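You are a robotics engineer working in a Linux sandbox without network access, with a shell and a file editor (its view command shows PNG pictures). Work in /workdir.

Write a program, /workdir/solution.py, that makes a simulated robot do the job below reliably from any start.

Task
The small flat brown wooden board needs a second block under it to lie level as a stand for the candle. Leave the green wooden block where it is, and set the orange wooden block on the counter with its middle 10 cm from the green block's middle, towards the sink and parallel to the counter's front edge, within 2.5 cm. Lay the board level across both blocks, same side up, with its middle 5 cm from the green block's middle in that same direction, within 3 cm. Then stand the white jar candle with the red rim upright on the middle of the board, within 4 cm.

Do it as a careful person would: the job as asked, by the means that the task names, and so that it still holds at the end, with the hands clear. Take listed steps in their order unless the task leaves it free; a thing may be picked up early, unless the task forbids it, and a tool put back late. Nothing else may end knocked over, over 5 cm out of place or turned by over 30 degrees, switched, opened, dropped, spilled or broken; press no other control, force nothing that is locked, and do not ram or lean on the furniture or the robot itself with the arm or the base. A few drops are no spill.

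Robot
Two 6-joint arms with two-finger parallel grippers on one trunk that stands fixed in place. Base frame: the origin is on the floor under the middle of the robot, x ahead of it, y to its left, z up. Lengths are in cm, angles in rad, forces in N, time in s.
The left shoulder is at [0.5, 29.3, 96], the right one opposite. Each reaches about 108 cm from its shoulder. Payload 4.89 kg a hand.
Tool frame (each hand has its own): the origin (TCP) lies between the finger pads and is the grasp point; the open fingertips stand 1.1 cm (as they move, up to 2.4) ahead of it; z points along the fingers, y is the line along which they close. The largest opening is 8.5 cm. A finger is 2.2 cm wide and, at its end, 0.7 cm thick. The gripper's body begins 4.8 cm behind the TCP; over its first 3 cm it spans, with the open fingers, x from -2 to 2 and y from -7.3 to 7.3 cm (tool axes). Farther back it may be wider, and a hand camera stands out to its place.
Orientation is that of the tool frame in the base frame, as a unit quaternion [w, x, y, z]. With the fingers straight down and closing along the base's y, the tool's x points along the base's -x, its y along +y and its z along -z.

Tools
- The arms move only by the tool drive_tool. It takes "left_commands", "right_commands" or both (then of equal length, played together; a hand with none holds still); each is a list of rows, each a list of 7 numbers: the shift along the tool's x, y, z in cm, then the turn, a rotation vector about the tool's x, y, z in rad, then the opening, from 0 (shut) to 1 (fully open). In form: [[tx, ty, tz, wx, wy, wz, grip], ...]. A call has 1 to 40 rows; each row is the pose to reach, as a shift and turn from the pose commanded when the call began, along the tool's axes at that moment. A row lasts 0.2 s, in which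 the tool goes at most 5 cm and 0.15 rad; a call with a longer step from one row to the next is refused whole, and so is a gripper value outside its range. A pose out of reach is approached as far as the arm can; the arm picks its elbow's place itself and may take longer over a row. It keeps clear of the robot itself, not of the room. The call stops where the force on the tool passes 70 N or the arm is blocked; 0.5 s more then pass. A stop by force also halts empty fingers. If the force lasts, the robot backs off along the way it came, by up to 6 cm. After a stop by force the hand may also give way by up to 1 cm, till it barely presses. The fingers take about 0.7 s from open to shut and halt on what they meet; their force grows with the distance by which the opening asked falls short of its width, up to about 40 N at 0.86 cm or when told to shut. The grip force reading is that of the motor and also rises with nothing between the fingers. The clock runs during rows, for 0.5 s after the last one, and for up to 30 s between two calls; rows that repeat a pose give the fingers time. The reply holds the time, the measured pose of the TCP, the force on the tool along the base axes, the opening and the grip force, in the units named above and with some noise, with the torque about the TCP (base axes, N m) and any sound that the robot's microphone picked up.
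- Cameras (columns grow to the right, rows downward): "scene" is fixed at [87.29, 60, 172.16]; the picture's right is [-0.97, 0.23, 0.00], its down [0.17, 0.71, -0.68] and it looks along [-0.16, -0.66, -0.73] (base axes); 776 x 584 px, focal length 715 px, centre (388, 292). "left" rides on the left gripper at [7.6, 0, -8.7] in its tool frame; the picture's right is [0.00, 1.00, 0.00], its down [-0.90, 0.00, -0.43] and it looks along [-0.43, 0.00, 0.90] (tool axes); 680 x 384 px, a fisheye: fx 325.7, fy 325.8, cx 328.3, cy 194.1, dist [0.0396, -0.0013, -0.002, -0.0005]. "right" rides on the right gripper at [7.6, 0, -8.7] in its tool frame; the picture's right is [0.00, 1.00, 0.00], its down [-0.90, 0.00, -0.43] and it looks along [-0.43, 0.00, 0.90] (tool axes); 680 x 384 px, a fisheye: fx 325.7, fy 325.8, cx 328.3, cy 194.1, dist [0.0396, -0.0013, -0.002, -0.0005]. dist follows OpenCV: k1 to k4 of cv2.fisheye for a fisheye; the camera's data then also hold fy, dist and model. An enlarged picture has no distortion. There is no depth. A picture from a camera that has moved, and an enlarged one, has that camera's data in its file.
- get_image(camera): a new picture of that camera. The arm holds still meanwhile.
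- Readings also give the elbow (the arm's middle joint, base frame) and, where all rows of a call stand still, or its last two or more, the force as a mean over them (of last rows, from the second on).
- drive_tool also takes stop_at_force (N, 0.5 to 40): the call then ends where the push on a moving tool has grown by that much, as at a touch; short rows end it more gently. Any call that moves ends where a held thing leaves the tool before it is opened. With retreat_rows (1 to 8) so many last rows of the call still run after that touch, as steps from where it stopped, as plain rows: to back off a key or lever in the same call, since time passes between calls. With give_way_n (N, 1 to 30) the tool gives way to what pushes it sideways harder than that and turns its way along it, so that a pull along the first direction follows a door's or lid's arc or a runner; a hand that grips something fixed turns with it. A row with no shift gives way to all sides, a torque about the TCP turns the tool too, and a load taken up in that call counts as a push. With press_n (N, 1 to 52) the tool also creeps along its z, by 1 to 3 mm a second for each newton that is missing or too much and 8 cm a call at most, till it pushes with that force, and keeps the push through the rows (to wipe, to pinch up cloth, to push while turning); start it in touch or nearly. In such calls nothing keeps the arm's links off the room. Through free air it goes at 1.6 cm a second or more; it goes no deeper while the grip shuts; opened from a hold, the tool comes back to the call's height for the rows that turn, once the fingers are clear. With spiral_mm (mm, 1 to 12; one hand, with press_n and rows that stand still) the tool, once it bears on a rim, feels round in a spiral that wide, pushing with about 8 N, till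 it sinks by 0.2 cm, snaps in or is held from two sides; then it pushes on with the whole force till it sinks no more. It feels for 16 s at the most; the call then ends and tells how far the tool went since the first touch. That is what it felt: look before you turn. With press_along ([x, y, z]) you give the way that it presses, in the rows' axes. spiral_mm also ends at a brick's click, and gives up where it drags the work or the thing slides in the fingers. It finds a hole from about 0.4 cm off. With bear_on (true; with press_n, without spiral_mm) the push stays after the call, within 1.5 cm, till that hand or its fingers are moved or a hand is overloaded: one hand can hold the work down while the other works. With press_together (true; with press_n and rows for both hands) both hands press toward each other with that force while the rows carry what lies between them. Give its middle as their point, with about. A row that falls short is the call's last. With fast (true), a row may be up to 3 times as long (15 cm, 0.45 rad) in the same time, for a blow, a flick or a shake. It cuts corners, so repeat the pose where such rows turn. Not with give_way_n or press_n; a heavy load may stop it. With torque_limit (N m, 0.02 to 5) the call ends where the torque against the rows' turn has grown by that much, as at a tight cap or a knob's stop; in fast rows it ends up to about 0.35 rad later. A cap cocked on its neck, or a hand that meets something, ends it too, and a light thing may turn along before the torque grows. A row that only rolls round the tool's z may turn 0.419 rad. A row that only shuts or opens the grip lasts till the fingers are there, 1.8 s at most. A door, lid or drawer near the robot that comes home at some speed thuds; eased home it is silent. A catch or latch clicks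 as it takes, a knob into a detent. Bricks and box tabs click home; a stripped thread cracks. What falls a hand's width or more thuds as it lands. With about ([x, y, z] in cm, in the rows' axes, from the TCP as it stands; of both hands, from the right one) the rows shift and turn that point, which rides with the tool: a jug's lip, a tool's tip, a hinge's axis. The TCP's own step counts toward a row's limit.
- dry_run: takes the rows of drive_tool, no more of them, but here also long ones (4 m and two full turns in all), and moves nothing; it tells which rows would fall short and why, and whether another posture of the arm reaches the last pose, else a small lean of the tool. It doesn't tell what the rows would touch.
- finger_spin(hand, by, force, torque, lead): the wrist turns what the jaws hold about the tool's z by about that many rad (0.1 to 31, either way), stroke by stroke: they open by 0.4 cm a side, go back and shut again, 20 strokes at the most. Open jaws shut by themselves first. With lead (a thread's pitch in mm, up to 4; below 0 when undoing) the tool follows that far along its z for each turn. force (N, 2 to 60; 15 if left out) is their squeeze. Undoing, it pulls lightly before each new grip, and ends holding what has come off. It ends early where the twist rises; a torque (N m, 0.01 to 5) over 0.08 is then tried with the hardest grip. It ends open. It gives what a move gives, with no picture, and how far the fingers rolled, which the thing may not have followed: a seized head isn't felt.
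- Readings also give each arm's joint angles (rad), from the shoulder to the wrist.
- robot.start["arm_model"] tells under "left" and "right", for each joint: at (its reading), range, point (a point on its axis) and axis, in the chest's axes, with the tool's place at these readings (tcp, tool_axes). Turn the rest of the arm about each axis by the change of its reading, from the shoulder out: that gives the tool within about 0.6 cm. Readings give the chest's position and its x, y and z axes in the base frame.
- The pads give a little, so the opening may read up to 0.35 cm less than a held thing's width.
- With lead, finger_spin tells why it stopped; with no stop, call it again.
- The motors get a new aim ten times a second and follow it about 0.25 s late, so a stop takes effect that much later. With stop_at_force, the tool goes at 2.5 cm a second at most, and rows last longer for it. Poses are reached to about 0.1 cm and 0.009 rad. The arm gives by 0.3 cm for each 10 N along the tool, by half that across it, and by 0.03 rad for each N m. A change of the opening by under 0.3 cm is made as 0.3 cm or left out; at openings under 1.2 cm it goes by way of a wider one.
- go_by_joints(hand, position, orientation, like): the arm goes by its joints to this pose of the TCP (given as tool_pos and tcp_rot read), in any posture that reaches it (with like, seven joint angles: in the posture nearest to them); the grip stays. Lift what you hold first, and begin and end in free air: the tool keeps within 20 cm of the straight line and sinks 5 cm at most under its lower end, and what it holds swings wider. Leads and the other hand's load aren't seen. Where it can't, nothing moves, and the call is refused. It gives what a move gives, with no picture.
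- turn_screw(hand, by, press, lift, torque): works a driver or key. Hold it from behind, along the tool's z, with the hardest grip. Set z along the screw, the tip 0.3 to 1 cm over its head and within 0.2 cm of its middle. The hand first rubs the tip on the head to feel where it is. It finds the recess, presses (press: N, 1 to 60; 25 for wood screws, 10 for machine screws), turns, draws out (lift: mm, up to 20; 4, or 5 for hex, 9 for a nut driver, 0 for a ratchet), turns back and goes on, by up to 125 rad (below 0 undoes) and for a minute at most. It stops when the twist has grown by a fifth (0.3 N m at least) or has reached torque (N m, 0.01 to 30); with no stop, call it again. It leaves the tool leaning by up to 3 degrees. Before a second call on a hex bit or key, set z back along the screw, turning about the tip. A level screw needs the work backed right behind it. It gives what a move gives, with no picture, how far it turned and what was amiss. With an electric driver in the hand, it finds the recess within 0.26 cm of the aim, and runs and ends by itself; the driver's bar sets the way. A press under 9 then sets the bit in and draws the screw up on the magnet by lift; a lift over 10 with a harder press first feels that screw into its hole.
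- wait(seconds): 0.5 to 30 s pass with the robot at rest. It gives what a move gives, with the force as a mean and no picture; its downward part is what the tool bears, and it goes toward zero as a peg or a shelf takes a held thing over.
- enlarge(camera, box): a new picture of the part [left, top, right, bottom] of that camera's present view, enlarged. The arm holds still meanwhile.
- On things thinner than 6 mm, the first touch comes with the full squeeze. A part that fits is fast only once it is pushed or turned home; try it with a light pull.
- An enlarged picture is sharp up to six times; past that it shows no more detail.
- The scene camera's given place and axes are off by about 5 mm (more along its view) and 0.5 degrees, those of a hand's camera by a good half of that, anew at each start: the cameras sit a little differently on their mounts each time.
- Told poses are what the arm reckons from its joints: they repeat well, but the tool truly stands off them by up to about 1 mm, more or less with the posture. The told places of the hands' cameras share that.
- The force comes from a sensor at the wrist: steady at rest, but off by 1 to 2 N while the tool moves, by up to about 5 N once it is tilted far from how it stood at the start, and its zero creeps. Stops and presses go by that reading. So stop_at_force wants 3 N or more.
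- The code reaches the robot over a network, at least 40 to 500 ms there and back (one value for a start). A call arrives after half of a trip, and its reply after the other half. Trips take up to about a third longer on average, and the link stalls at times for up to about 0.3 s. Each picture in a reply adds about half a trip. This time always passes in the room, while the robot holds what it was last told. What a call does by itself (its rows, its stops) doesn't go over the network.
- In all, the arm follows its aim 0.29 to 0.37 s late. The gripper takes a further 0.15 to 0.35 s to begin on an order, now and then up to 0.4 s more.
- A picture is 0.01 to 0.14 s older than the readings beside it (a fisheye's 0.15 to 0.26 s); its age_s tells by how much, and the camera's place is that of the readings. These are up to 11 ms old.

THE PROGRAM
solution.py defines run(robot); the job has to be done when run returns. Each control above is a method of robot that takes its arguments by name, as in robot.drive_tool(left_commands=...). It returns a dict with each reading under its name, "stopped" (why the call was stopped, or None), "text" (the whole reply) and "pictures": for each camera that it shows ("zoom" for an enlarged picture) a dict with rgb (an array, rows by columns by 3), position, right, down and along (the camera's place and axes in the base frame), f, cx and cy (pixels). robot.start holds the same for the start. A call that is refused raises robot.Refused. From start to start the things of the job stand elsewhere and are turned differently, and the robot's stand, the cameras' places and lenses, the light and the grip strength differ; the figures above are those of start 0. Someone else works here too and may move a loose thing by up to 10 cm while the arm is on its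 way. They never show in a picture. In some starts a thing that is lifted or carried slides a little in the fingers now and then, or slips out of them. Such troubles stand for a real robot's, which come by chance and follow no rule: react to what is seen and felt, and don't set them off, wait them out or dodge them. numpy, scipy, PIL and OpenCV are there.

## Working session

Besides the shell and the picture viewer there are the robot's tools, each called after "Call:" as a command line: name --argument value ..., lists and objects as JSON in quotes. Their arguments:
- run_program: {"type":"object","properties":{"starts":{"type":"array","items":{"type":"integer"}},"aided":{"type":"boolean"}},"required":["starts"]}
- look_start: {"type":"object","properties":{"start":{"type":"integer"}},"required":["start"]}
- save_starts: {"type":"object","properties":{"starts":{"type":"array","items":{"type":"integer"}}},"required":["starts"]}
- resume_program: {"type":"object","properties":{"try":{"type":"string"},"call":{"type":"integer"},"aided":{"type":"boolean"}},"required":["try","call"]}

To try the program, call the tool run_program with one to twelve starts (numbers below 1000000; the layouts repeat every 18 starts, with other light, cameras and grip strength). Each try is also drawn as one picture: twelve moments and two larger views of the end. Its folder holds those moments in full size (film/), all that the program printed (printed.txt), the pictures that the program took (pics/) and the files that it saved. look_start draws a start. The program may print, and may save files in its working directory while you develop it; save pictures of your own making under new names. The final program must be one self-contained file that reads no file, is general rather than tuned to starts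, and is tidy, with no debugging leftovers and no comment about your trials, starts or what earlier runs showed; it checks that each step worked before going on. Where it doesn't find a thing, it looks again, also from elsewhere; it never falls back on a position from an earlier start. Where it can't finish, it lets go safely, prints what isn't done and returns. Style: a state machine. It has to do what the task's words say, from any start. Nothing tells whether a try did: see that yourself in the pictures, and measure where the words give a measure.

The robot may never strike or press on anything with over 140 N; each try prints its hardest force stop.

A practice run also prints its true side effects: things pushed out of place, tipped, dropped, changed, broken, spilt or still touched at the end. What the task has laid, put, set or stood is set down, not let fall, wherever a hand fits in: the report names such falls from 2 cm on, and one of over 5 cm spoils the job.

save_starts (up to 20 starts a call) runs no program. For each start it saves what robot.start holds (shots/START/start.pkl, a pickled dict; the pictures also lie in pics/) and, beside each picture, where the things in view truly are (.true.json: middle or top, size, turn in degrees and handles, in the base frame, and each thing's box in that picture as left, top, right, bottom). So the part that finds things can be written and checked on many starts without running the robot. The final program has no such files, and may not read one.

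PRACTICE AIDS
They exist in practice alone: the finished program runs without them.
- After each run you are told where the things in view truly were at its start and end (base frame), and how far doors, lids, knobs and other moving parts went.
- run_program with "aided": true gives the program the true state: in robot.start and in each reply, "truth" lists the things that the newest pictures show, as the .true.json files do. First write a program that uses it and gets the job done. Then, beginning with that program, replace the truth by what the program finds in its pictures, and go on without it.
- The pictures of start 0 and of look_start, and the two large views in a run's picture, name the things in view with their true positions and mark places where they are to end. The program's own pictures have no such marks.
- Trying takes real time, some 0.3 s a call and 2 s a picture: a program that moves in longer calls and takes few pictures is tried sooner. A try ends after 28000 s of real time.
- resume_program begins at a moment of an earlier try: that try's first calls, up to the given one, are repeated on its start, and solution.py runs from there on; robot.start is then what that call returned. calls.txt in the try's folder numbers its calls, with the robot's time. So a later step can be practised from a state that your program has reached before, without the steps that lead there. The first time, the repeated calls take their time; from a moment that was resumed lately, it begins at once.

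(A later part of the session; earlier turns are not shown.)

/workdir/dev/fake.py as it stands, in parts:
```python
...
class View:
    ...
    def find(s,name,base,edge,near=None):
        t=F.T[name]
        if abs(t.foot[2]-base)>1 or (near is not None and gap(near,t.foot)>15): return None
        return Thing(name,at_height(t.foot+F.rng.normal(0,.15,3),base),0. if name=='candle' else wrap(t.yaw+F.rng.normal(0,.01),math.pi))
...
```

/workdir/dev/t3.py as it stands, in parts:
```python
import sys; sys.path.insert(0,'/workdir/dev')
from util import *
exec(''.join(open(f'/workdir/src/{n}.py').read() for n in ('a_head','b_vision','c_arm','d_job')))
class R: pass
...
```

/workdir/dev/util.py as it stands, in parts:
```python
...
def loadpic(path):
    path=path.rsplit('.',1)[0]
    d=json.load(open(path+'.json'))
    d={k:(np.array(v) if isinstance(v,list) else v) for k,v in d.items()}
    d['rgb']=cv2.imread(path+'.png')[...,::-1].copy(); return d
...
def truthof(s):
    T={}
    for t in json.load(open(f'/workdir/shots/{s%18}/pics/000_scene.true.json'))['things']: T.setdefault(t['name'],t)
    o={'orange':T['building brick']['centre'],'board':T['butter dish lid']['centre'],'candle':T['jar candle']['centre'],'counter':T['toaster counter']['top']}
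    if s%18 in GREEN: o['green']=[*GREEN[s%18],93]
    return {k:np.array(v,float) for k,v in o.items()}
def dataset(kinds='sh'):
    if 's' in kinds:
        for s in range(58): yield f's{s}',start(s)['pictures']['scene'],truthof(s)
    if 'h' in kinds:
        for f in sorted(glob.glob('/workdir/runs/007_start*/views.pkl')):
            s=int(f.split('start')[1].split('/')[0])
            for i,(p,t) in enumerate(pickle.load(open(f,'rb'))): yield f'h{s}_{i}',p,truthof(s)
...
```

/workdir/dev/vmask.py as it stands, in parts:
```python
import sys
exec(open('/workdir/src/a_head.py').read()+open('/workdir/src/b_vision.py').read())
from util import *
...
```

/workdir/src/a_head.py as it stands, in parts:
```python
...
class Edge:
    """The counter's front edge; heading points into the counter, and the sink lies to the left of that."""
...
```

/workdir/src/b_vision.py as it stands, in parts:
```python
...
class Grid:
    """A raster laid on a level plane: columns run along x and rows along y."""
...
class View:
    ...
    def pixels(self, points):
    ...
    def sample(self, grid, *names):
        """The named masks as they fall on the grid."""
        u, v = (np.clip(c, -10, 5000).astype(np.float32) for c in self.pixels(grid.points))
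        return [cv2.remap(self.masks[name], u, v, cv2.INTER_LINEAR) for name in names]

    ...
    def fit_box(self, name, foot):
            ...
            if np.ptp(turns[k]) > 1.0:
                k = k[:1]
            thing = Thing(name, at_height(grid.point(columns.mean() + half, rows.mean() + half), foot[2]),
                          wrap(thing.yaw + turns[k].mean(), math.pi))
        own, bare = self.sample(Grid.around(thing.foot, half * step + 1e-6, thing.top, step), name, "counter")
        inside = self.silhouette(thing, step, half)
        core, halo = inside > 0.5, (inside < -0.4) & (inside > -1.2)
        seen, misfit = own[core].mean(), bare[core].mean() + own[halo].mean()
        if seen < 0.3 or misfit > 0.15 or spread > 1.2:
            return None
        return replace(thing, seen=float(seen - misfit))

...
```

Call:
run_program --starts '[0,2,5,9,13,17]' --aided true

```text
start 0: the program ran to its end; ended at 264 s after 166 calls; force stops 0; side effects: none; picture: runs/011_start0/film.png
truly, at the start (base frame, cm): building brick middle [74.5, -25.5, 93.0], turned -90.0 degrees; toaster counter top [91.0, -20.0, 91.0], turned -90.0 degrees; butter dish lid middle [90.9, 13.9, 91.6], turned 0.0 degrees; jar candle middle [89.7, -44.7, 97.2], turned -102.0 degrees
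truly, at the end (base frame, cm): building brick middle [74.7, -25.4, 93.0], turned -90.0 degrees; toaster counter top [91.0, -20.0, 91.0], turned -90.0 degrees; butter dish lid middle [90.9, 13.9, 91.6], turned 0.0 degrees; jar candle middle [91.2, -44.2, 97.2], turned -89.0 degrees; building brick middle [88.7, -13.3, 93.0], turned -90.0 degrees; toaster cancel button middle [104.8, -29.7, 94.8], slid to -0.0 (shut 0.0, open 0.2); toaster browning dial middle [105.0, -35.7, 94.8], turned to 100.0 degrees (shut 0.0, open 250.0); utensil drawer middle [94.1, -38.6, 74.4], slid to 0.0 (shut 0.0, open 45.0); honey bottle middle [92.0, -61.5, 100.5], turned -90.0 degrees; toaster lever middle [114.6, -31.7, 103.7], slid to -0.0 (shut 0.0, open 7.6); envelope middle [105.0, -54.0, 91.0], its own corners [[97.7, -45.5, 91.0], [102.6, -64.9, 91.0], [112.3, -62.5, 91.0], [107.4, -43.1, 91.0]], 100% lying open; envelope middle [105.5, -53.5, 91.1], its own corners [[102.1, -42.9, 91.0], [99.0, -62.6, 91.0], [108.9, -64.2, 91.0], [112.0, -44.4, 91.1]], 100% lying open; toaster middle [117.7, -31.4, 100.5], turned -84.0 degrees
truly, parts that move: toaster browning dial turns from 0 (shut) to 250 (open) degrees: 100 at the start, 100 to 100 on the way, 100 at the end; toaster lever slides from 0 (shut) to 76 (open) mm: -0 at the start, -0 to -0 on the way, -0 at the end; utensil drawer slides from 0 (shut) to 450 (open) mm: 0 at the start, 0 to 0 on the way, 0 at the end; cutlery drawer slides from 0 (shut) to 450 (open) mm: 0 at the start, 0 to 0 on the way, 0 at the end; toaster cancel button slides from 0 (shut) to 2 (open) mm: -0 at the start, -0 to -0 on the way, -0 at the end
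c 0.95 0.95 . . . . . down 0.0
o 4.0 4.0 . . . . . down 0.1
c 0.95 0.95 . . . . . down 0.0
o 4.0 4.0 . . . . [ 0.  0. -1.]t1 down 0.9
c 0.95 0.95 . . . . . down 1.3
o 4.0 4.0 . . . . . down 0.0
c 0.92 0.92 . . . . . down -0.0
o 4.0 4.0 . . [-0.   0.  -0.3]t0 [-0.   0.  -0.3]t0 . down 0.3

start 2: the program ran to its end; ended at 245 s after 166 calls; force stops 0; side effects: none; picture: runs/011_start2/film.png
truly, at the start (base frame, cm): building brick middle [79.3, -37.1, 93.0], turned -90.0 degrees; toaster counter top [86.0, -20.0, 91.0], turned -90.0 degrees; butter dish lid middle [74.4, 25.3, 91.6], turned 0.0 degrees; jar candle middle [89.7, -23.3, 97.2], turned 162.0 degrees
truly, at the end (base frame, cm): building brick middle [79.7, -37.1, 93.0], turned -91.0 degrees; toaster counter top [86.0, -20.0, 91.0], turned -90.0 degrees; butter dish lid middle [74.4, 25.3, 91.6], turned 0.0 degrees; jar candle middle [90.5, -23.3, 97.2], turned 171.0 degrees; toaster browning dial middle [100.0, -35.7, 94.8], turned to 100.0 degrees (shut 0.0, open 250.0); toaster cancel button middle [99.8, -29.7, 94.8], slid to -0.0 (shut 0.0, open 0.2); honey bottle middle [87.0, -61.5, 100.5], turned -90.0 degrees; utensil drawer middle [89.1, -38.6, 74.4], slid to 0.0 (shut 0.0, open 45.0); envelope middle [100.0, -54.0, 91.0], its own corners [[92.7, -45.5, 91.0], [97.6, -64.9, 91.0], [107.3, -62.5, 91.0], [102.4, -43.1, 91.0]], 100% lying open; envelope middle [100.5, -53.5, 91.1], its own corners [[97.1, -42.9, 91.0], [94.0, -62.6, 91.0], [103.9, -64.2, 91.0], [107.0, -44.4, 91.1]], 100% lying open; toaster lever middle [109.6, -31.7, 103.7], slid to -0.0 (shut 0.0, open 7.6); toaster middle [112.7, -31.4, 100.5], turned -84.0 degrees; building brick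 middle [100.0, -10.3, 93.0], turned -90.0 degrees; rolled oats canister middle [120.0, -48.5, 100.2], turned -120.0 degrees
truly, parts that move: toaster browning dial turns from 0 (shut) to 250 (open) degrees: 100 at the start, 100 to 100 on the way, 100 at the end; toaster lever slides from 0 (shut) to 76 (open) mm: -0 at the start, -0 to -0 on the way, -0 at the end; utensil drawer slides from 0 (shut) to 450 (open) mm: 0 at the start, 0 to 0 on the way, 0 at the end; cutlery drawer slides from 0 (shut) to 450 (open) mm: 0 at the start, 0 to 0 on the way, 0 at the end; toaster cancel button slides from 0 (shut) to 2 (open) mm: -0 at the start, -0 to -0 on the way, -0 at the end
c 0.96 0.96 . . . . . down 0.0
o 4.01 4.01 . . . . . down 0.0
c 0.96 0.96 . . . . . down 0.0
o 4.01 4.01 . . . . . down -0.0
c 0.91 0.91 . . . . . down 0.0
o 4.01 4.01 . . . . . down 0.0
c 0.91 0.91 . . . . . down -0.0
o 4.01 4.01 . . . . . down 0.0

start 5: the program ran to its end; ended at 275 s after 168 calls; force stops 0; side effects: none; picture: runs/011_start5/film.png
truly, at the start (base frame, cm): building brick middle [72.7, 12.5, 93.0], turned -90.0 degrees; toaster counter top [86.0, -15.0, 91.0], turned -90.0 degrees; butter dish lid middle [80.8, 30.0, 91.6], turned 0.0 degrees; jar candle middle [75.0, -38.1, 97.2], turned -88.0 degrees; building brick middle [83.2, -12.0, 93.0], turned -90.0 degrees
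truly, at the end (base frame, cm): building brick middle [73.0, 12.5, 93.0], turned -90.0 degrees; toaster counter top [86.0, -15.0, 91.0], turned -90.0 degrees; butter dish lid middle [80.8, 30.0, 91.6], turned 0.0 degrees; jar candle middle [72.6, -42.2, 97.2], turned -73.0 degrees; building brick middle [83.2, -12.0, 93.0], turned -90.0 degrees; cutlery drawer middle [89.0, 12.4, 74.8], slid to 0.0 (shut 0.0, open 45.0)
truly, parts that move: toaster browning dial turns from 0 (shut) to 250 (open) degrees: 100 at the start, 100 to 100 on the way, 100 at the end; utensil drawer slides from 0 (shut) to 450 (open) mm: 0 at the start, 0 to 0 on the way, 0 at the end; toaster lever slides from 0 (shut) to 76 (open) mm: -0 at the start, -0 to -0 on the way, -0 at the end; cutlery drawer slides from 0 (shut) to 450 (open) mm: 0 at the start, 0 to 0 on the way, 0 at the end
moved [-3.7 -4.4]
c 0.9 0.9 . . . . . down 0.0
o 4.02 4.02 . . . . . down 0.0
c 0.9 0.9 . . . . . down 0.0
o 4.02 4.02 . . . . . down 0.0
c 0.9 0.9 . . . . . down 0.0
o 4.02 4.02 . . . . . down 0.0
c 0.97 0.97 . . . . . down -0.0
o 4.02 4.02 . . . . . down -0.1

start 9: the program ran to its end; ended at 239 s after 166 calls; force stops 0; side effects: none; picture: runs/011_start9/film.png
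truly, at the start (base frame, cm): building brick middle [70.6, 7.0, 93.0], turned -90.0 degrees; toaster counter top [86.0, -10.0, 91.0], turned -90.0 degrees; butter dish lid middle [95.7, 30.7, 91.6], turned 0.0 degrees; jar candle middle [77.3, -24.1, 97.2], turned -41.0 degrees
truly, at the end (base frame, cm): building brick middle [70.8, 7.0, 93.0], turned -91.0 degrees; toaster counter top [86.0, -10.0, 91.0], turned -90.0 degrees; butter dish lid middle [95.7, 30.7, 91.6], turned 0.0 degrees; jar candle middle [78.7, -23.8, 97.2], turned -27.0 degrees; building brick middle [83.7, -6.6, 93.0], turned -90.0 degrees; cutlery drawer middle [89.0, 17.4, 74.8], slid to 0.0 (shut 0.0, open 45.0); toaster browning dial middle [100.0, -25.7, 94.8], turned to 100.0 degrees (shut 0.0, open 250.0)
truly, parts that move: toaster browning dial turns from 0 (shut) to 250 (open) degrees: 100 at the start, 100 to 100 on the way, 100 at the end; toaster lever slides from 0 (shut) to 76 (open) mm: -0 at the start, -0 to -0 on the way, -0 at the end; utensil drawer slides from 0 (shut) to 450 (open) mm: 0 at the start, 0 to 0 on the way, 0 at the end; cutlery drawer slides from 0 (shut) to 450 (open) mm: 0 at the start, 0 to 0 on the way, 0 at the end
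c 0.91 0.91 . . . . . down 0.0
o 3.99 3.99 . . . . . down 0.0
c 0.91 0.91 . . . . . down 0.0
o 3.99 3.99 . . . . . down -0.1
c 0.88 0.88 . . . . . down 0.0
o 3.99 3.99 . . . . . down 0.1
c 0.84 0.84 . . . . . down 0.0
o 3.99 3.99 . . . . . down 0.0

start 13: the program ran to its end; ended at 277 s after 166 calls; force stops 0; side effects: none; picture: runs/011_start13/film.png
truly, at the start (base frame, cm): building brick middle [67.0, 6.0, 93.0], turned -90.0 degrees; toaster counter top [86.0, -15.0, 91.0], turned -90.0 degrees; butter dish lid middle [92.2, 11.4, 91.6], turned 0.0 degrees; jar candle middle [73.8, -22.0, 97.2], turned -172.0 degrees
truly, at the end (base frame, cm): building brick middle [67.0, 6.0, 93.0], turned -90.0 degrees; toaster counter top [86.0, -15.0, 91.0], turned -90.0 degrees; butter dish lid middle [92.2, 11.4, 91.6], turned 0.0 degrees; jar candle middle [74.7, -21.6, 97.2], turned -164.0 degrees; building brick middle [90.2, -8.8, 93.0], turned -90.0 degrees; cutlery drawer middle [89.0, 12.4, 74.8], slid to 0.0 (shut 0.0, open 45.0)
truly, parts that move: toaster browning dial turns from 0 (shut) to 250 (open) degrees: 100 at the start, 100 to 100 on the way, 100 at the end; toaster lever slides from 0 (shut) to 76 (open) mm: -0 at the start, -0 to -0 on the way, -0 at the end; utensil drawer slides from 0 (shut) to 450 (open) mm: 0 at the start, 0 to 0 on the way, 0 at the end; cutlery drawer slides from 0 (shut) to 450 (open) mm: 0 at the start, 0 to 0 on the way, 0 at the end
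c 0.97 0.97 . . . . . down 0.0
o 4.01 4.01 . . . . . down 0.0
c 0.91 0.91 . . . . . down 0.0
o 4.01 4.01 . . . . . down 0.0
c 0.97 0.97 . . . . . down 0.0
o 4.01 4.01 . . . . . down 0.0
c 0.91 0.91 . . . . . down 0.0
o 4.01 4.01 . . . . . down 0.1

start 17: the program ran to its end; ended at 248 s after 166 calls; force stops 0; side effects: none; picture: runs/011_start17/film.png
truly, at the start (base frame, cm): building brick middle [70.1, -17.8, 93.0], turned -90.0 degrees; toaster counter top [81.0, -20.0, 91.0], turned -90.0 degrees; butter dish lid middle [71.5, 24.1, 91.6], turned 0.0 degrees; jar candle middle [66.4, -40.0, 97.2], turned 64.0 degrees
truly, at the end (base frame, cm): building brick middle [70.2, -17.8, 93.0], turned -90.0 degrees; toaster counter top [81.0, -20.0, 91.0], turned -90.0 degrees; butter dish lid middle [71.5, 24.1, 91.6], turned 0.0 degrees; jar candle middle [68.5, -39.4, 97.2], turned 85.0 degrees; building brick middle [90.0, -8.5, 93.0], turned -90.0 degrees; toaster cancel button middle [94.8, -29.7, 94.8], slid to -0.0 (shut 0.0, open 0.2); toaster browning dial middle [95.0, -35.7, 94.8], turned to 100.0 degrees (shut 0.0, open 250.0); utensil drawer middle [84.1, -38.6, 74.4], slid to 0.0 (shut 0.0, open 45.0); toaster lever middle [104.6, -31.7, 103.7], slid to -0.0 (shut 0.0, open 7.6); cutlery drawer middle [84.0, 7.4, 74.8], slid to 0.0 (shut 0.0, open 45.0); toaster middle [107.7, -31.4, 100.5], turned -84.0 degrees; envelope middle [95.5, -53.5, 91.1], its own corners [[92.1, -42.9, 91.0], [89.0, -62.6, 91.0], [98.9, -64.2, 91.0], [102.0, -44.4, 91.1]], 100% lying open
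truly, parts that move: toaster browning dial turns from 0 (shut) to 250 (open) degrees: 100 at the start, 100 to 100 on the way, 100 at the end; utensil drawer slides from 0 (shut) to 450 (open) mm: 0 at the start, 0 to 0 on the way, 0 at the end; toaster lever slides from 0 (shut) to 76 (open) mm: -0 at the start, -0 to -0 on the way, -0 at the end; cutlery drawer slides from 0 (shut) to 450 (open) mm: 0 at the start, 0 to 0 on the way, 0 at the end; toaster cancel button slides from 0 (shut) to 2 (open) mm: -0 at the start, -0 to -0 on the way, -0 at the end
c 0.93 0.93 . . . . . down 0.0
o 3.99 3.99 . . . . . down 0.0
c 0.87 0.45 . . . [ 1.   0.5 -3.4]t8 [ 1.   0.3 -4.6]t5 down 4.2
o 3.99 3.99 . . . . . down 0.3
c 0.96 0.93 . . . . . down 0.0
o 3.99 3.99 . [ 0.   0.  -0.5]t0 [ 0.1  0.  -0.4]t0 [ 0.   0.  -0.5]t0 [ 0.1 -0.  -0.5]t0 down 0.4
c 0.96 0.93 . . . . . down 0.1
o 3.99 3.99 . [ 0.  -0.  -0.4]t0 [ 0.  -0.  -0.4]t0 [ 0.   0.  -0.3]t0 [ 0.   0.1 -0.8]t0 down 0.8
```

```bash
cd /workdir && ls runs/009_start2/pics | head -60 | tr '\n' ' '; cat dev/mont.py; head -c 600 runs/009_start2/calls.txt
```

```text
000_left.json 000_left.png 000_right.json 000_right.png 000_scene.json 000_scene.png 001_scene.json 001_scene.png 003_left.json 003_left.png 005_right.json 005_right.png 011_right.json 011_right.png 015_right.json 015_right.png 020_right.json 020_right.png 030_right.json 030_right.png 036_left.json 036_left.png 042_right.json 042_right.png 047_left.json 047_left.png 059_right.json 059_right.png 062_right.json 062_right.png 066_right.json 066_right.png 071_left.json 071_left.png 075_left.json 075_left.png 083_left.json 083_left.png 090_left.json 090_left.png 106_left.json 106_left.png 110_left.json 110_left.png 113_left.json 113_left.png 119_left.json 119_left.png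 135_left.json 135_left.png 138_left.json 138_left.png 143_right.json 143_right.png 146_right.json 146_right.png 150_right.json 150_right.png 162_right.json 162_right.png import sys,cv2,numpy as np
def mont(files,out,cols=3,w=680):
    ims=[]
    for f in files:
        i=cv2.imread(f) if isinstance(f,str) else f
        i=cv2.resize(i,(w,int(i.shape[0]*w/i.shape[1])),interpolation=cv2.INTER_AREA if i.shape[1]>w else cv2.INTER_CUBIC)
        if isinstance(f,str): cv2.putText(i,f.split('/')[-1],(4,14),0,0.5,(255,255,0),1)
        ims.append(i)
    rows=[]
    for k in range(0,len(ims),cols):
        r=ims[k:k+cols]; h=max(i.shape[0] for i in r)
        r=[np.pad(i,((0,h-i.shape[0]),(0,0),(0,0))) for i in r]
        r+= [np.zeros((h,w,3),np.uint8)]*(cols-len(r)); rows.append(np.hstack(r))
    cv2.imwrite(out,np.vstack(rows))
if __name__=='__main__':
    mont(sys.argv[3:],'/workdir/pics/v.png',int(sys.argv[1]),int(sys.argv[2]))
1 0.3 s get_image
2 2.6 s drive_tool
3 2.7 s get_image
4 4.5 s drive_tool
5 4.5 s get_image
6 8.7 s drive_tool
7 15.4 s drive_tool
8 16.5 s drive_tool
9 16.5 s get_image
10 18.2 s drive_tool
11 21.9 s drive_tool
12 21.9 s get_image
13 23.2 s drive_tool
14 25.9 s drive_tool
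15 28.2 s drive_tool
16 28.3 s get_image
17 29.7 s drive_tool
18 35.2 s drive_tool
19 37.2 s drive_tool
20 39.5 s drive_tool
21 41.4 s drive_tool
22 44.5 s drive_tool
23 46.2 s drive_tool
24 46.2 s get_image
25 48.3 s drive_tool
26 54.5 s drive_tool
27 59.1 s drive_tool
28 59.1 s get_image
29 64.1 s drive_tool
30 70.2 s driv
```

```bash
cd /workdir && P=runs/009_start2/pics; python3 dev/mont.py 2 560 $P/066_right.png $P/071_left.png $P/075_left.png $P/090_left.png $P/036_left.png $P/162_right.png
```

```text
(no output)
```

View /workdir/pics/v.png

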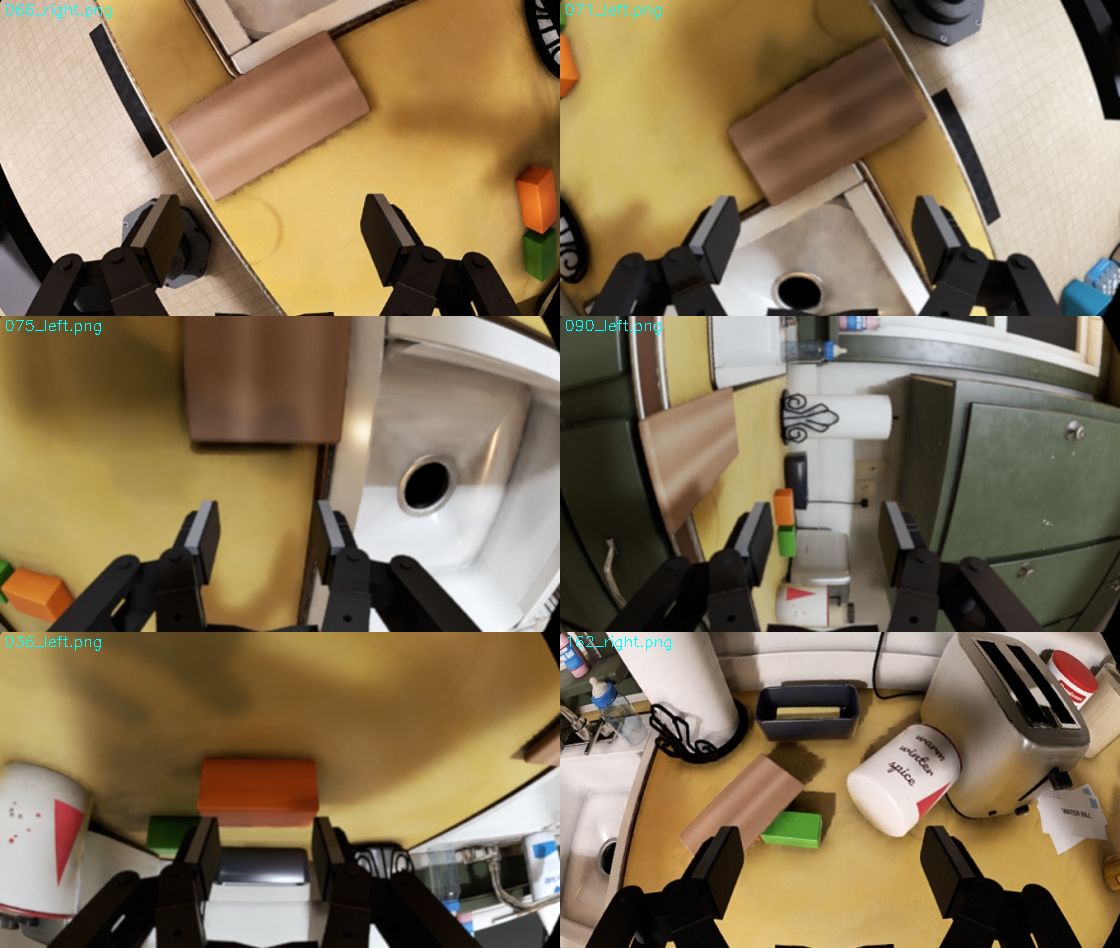

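```bash
cd /workdir && cat dev/vmask.py; cat dev/tvis.py; python3 - <<'P'
import sys; sys.path.insert(0,'/workdir/dev')
from util import *
exec(''.join(open(f'/workdir/src/{n}.py').read() for n in ('a_head','b_vision')))
p=loadpic('runs/009_start2/pics/066_right.png'); v=View(p)
for y in range(-3,4,1):
    pts=np.array([[74.4+x,25.3+y,92.3] for x in (-7,-3,0,3,7)]); u,w=v.pixels(pts)
    print([tuple(int(c) for c in p['rgb'][int(b),int(a)])+(int(v.masks['board'][int(b),int(a)]),) for a,b in zip(u,w)])
e=Edge(np.array([64.5,0,91]),0)
print(v.find('board',91,e,np.array([74.4,25.3,91])))
P
```

```text
import sys
exec(open('/workdir/src/a_head.py').read()+open('/workdir/src/b_vision.py').read())
from util import *
def tile(p,c,z,half=14,step=0.1):
    v=View(p); g=Grid.around(np.array(c,float),half,z,step)
    u,w=(a.astype(np.float32) for a in v.pixels(g.points))
    im=cv2.remap(p['rgb'],u,w,cv2.INTER_LINEAR)[...,::-1]
    m=np.zeros(im.shape,np.float32)
    for n,col in [('counter',(0,160,160)),('orange',(0,110,255)),('board',(200,150,255)),('green',(0,255,0)),('reddish',(0,0,60))]:
        m+=v.sample(g,n)[0][...,None]*col
    return np.vstack([im,m.clip(0,255).astype(np.uint8)])
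if __name__=='__main__':
    D={t:(p,T) for t,p,T in dataset()}
    ims=[]
    for a in sys.argv[1:]:
        t,n=a.split(':'); p,T=D[t]; i=tile(p,T[n],91+SIZE[n][2],half=14 if n=='board' else 9,step=0.125 if n=='board' else 9/112); cv2.putText(i,a,(2,12),0,.45,(255,255,0)); ims.append(i[:448,:224])
    while len(ims)%8: ims.append(ims[0]*0)
    cv2.imwrite('/workdir/pics/v.png',np.vstack([np.hstack(ims[k:k+8]) for k in range(0,len(ims),8)]))
import time,sys
exec(open('/workdir/src/a_head.py').read()+open('/workdir/src/b_vision.py').read())
from util import *
from collections import defaultdict
E=defaultdict(list); t0=time.time(); n=0
for tag,p,T in dataset(sys.argv[1] if len(sys.argv)>1 else 'sh'):
    v=View(p); e=v.find_edge(); ex=T['counter'][0]-21.5; kind=tag[0]+(tag[-1] if tag[0]=='h' else ''); n+=1
    if e is None: E[kind,'edge-miss'].append(tag)
    else:
        yy=v.eye[1] if tag[0]=='h' else 0
        E[kind,'edge'].append([-e.depth(np.array([ex,yy,91])),math.degrees(e.heading)])
    e=Edge(np.array([ex,0,91]),0)
    for name in SIZE:
        th=v.find(name,91,e)
        if name not in T: continue
        if th is None: E[kind,name+'-miss'].append(tag); continue
        d=(th.foot-T[name])[:2]; yaw=0 if name=='candle' else math.degrees(wrap(th.yaw-(0 if name=='board' else math.pi/2),math.pi))
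        if norm(d)>(3 if tag[0]=='s' else 1.5) or abs(yaw)>6: print('BAD',tag,name,d.round(1),round(yaw),round(th.seen,2))
        else: E[kind,name].append([*d,yaw,th.seen])
print('time/pic',(time.time()-t0)/n)
np.set_printoptions(precision=2,suppress=True)
for k in sorted(E):
    if 'miss' in k[1]: print(k,' '.join(E[k]))
    else: a=np.array(E[k]); print(k,len(a),'mean',a.mean(0),'sd',a.std(0),'max',np.abs(a).max(0)[:-1],'min',a[:,-1].min().round(2))
[(206, 162, 133, 1), (194, 150, 117, 1), (191, 144, 111, 1), (176, 125, 94, 1), (154, 105, 75, 1)]
[(198, 153, 123, 1), (192, 145, 112, 1), (190, 141, 108, 1), (175, 125, 94, 1), (150, 102, 74, 1)]
[(213, 176, 148, 1), (211, 169, 140, 1), (207, 163, 133, 1), (192, 146, 115, 1), (171, 123, 94, 1)]
[(201, 158, 132, 1), (194, 149, 119, 1), (185, 136, 106, 1), (165, 115, 84, 1), (149, 100, 74, 1)]
[(193, 148, 122, 1), (188, 141, 112, 1), (170, 120, 90, 1), (154, 106, 76, 1), (143, 95, 69, 1)]
[(199, 158, 133, 1), (193, 148, 120, 1), (181, 133, 101, 1), (164, 114, 85, 1), (151, 104, 74, 1)]
[(200, 160, 134, 1), (186, 139, 110, 1), (167, 119, 89, 1), (156, 108, 80, 1), (142, 96, 67, 1)]
None
```

```bash
cd /workdir && python3 - <<'P'
import sys; sys.path.insert(0,'/workdir/dev')
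from util import *
src=''.join(open(f'/workdir/src/{n}.py').read() for n in ('a_head','b_vision'))
src=src.replace("        if seen < 0.3 or misfit","        print(thing,seen,bare[core].mean(),own[halo].mean(),spread)\n        if seen < 0.3 or misfit")
exec(src)
e=Edge(np.array([64.5,0,91]),0)
for f in ('066_right','071_left','075_left'):
    p=loadpic(f'runs/009_start2/pics/{f}.png'); v=View(p); print(f)
    print(v.find('board',91,e,np.array([74.4,25.3,91])))
p=loadpic(f'runs/009_start2/pics/066_right.png'); v=View(p)
m=np.zeros(p['rgb'].shape,np.float32)
for n,col in [('counter',(0,160,160)),('orange',(0,110,255)),('board',(200,150,255)),('green',(0,255,0))]: m+=v.masks[n][...,None]*col
cv2.imwrite('pics/v.png',np.hstack([p['rgb'][...,::-1],m.clip(0,255).astype(np.uint8)]))
P
```

```text
066_right
Thing(name='board', foot=array([74.63333033, 25.76666367, 91.        ]), yaw=np.float64(0.014544410433286137), seen=1.0) 1.0 0.0 0.20370615 0.223606797749979
Thing(name='board', foot=array([74.63333033, 25.76666367, 91.        ]), yaw=np.float64(0.014544410433286137), seen=1.0) 1.0 0.0 0.20370615 0.223606797749979
Thing(name='board', foot=array([74.90697374, 27.15581095, 91.        ]), yaw=np.float64(0.47123889803846897), seen=1.0) 0.89795446 0.029846404 0.43281135 0.9219544457292888
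None
071_left
Thing(name='board', foot=array([74.719997  , 25.16856843, 91.        ]), yaw=np.float64(0.023437278526781125), seen=1.0) 0.99998796 0.0 0.022058725 0.223606797749979
Thing(name='board', foot=array([74.719997  , 25.16856843, 91.        ]), yaw=np.float64(0.023437278526781125), seen=1.0) 0.99998796 0.0 0.022058725 0.223606797749979
Thing(name='board', foot=array([74.719997  , 25.16856843, 91.        ]), yaw=np.float64(0.023437278526781125), seen=0.9779292345046997)
075_left
Thing(name='board', foot=array([78.1952351, 29.199997 , 91.       ]), yaw=np.float64(-1.4585965891666897), seen=1.0) 0.40493238 0.006552548 0.010724371 0.30000000000000004
Thing(name='board', foot=array([78.1952351, 29.199997 , 91.       ]), yaw=np.float64(-1.4585965891666897), seen=0.38765546679496765)
```

View /workdir/pics/v.png

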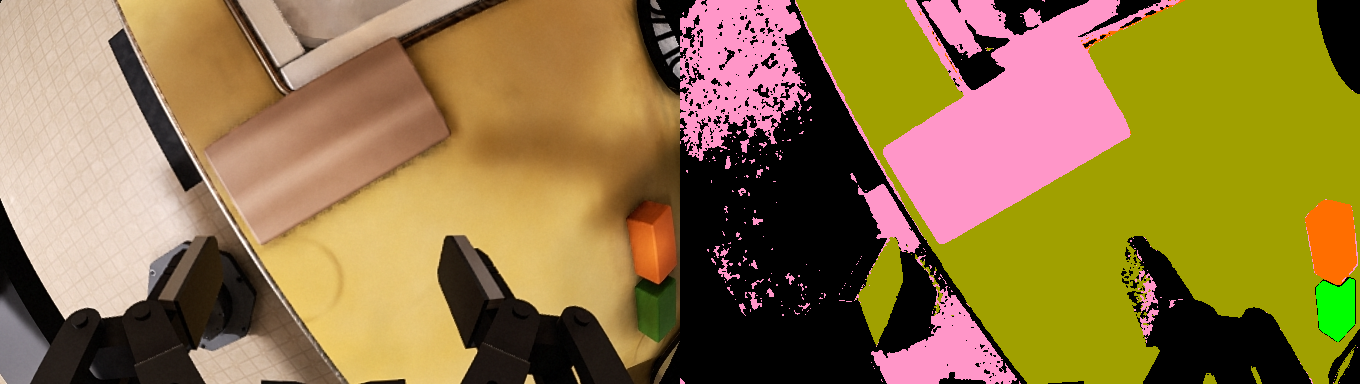

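```bash
cd /workdir && cat > dev/t4.py <<'P'
import sys; sys.path.insert(0,'/workdir/dev')
from util import *
exec(''.join(open(f'/workdir/src/{n}.py').read() for n in ('a_head','b_vision')))
def stats(tag,p,T):
    v=View(p); rgb=cv2.GaussianBlur(p['rgb'].astype(np.float32),(0,0),.7); r,g,b=rgb.transpose(2,0,1)
    v.masks['hue']=(g-b)/np.maximum(r-b,1); v.masks['sat']=(r-b)/np.maximum(r,1)
    c=T['counter']; B=T['board']; out=[tag]
    for lo,hi,z in ((B[:2]-[7,3],B[:2]+[7,3],92.3),(c[:2]+[-10,49.5],c[:2]+[20,52],91.5),(c[:2]+[-30,35],c[:2]+[-23,55],91)):
        h,s,m,pic=v.sample(Grid(lo,hi,z,.2),'hue','sat','board','picture'); k=m>.9
        out.append(f"{k.mean():.2f} h{np.percentile(h[k],[3,50,97]).round(2)} s{np.percentile(s[k],[3,50,97]).round(2)}" if k.mean()>.1 else '-')
    if out[1]!='-' and (out[2]!='-' or out[3]!='-'): print(*out,sep=' | ')
for tag,p,T in dataset('h'): stats(tag,p,T)
for f in('066_right','071_left'): stats(f,loadpic(f'runs/009_start2/pics/{f}.png'),truthof(2))
P
python3 dev/t4.py | tail -n 28
```

```text
h12_1 | 1.00 h[0.38 0.4  0.42] s[0.34 0.4  0.48] | 0.22 h[0.36 0.4  0.41] s[0.24 0.35 0.38] | -
h12_3 | 1.00 h[0.36 0.38 0.39] s[0.48 0.52 0.56] | 0.24 h[0.35 0.37 0.38] s[0.33 0.47 0.49] | -
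h17_1 | 1.00 h[0.37 0.39 0.4 ] s[0.5  0.54 0.59] | - | 0.21 h[0.46 0.49 0.52] s[0.23 0.25 0.29]
h17_3 | 0.71 h[0.38 0.39 0.4 ] s[0.46 0.53 0.59] | 0.25 h[0.4  0.44 0.47] s[0.19 0.24 0.51] | -
h2_3 | 0.97 h[0.36 0.38 0.39] s[0.45 0.53 0.58] | 0.23 h[0.38 0.44 0.55] s[0.24 0.3  0.52] | -
h5_1 | 1.00 h[0.43 0.48 0.52] s[0.3  0.37 0.47] | 0.11 h[0.48 0.49 0.51] s[0.25 0.32 0.34] | -
066_right | 1.00 h[0.37 0.39 0.42] s[0.32 0.43 0.52] | 0.36 h[0.37 0.45 0.49] s[0.22 0.29 0.67] | -
```

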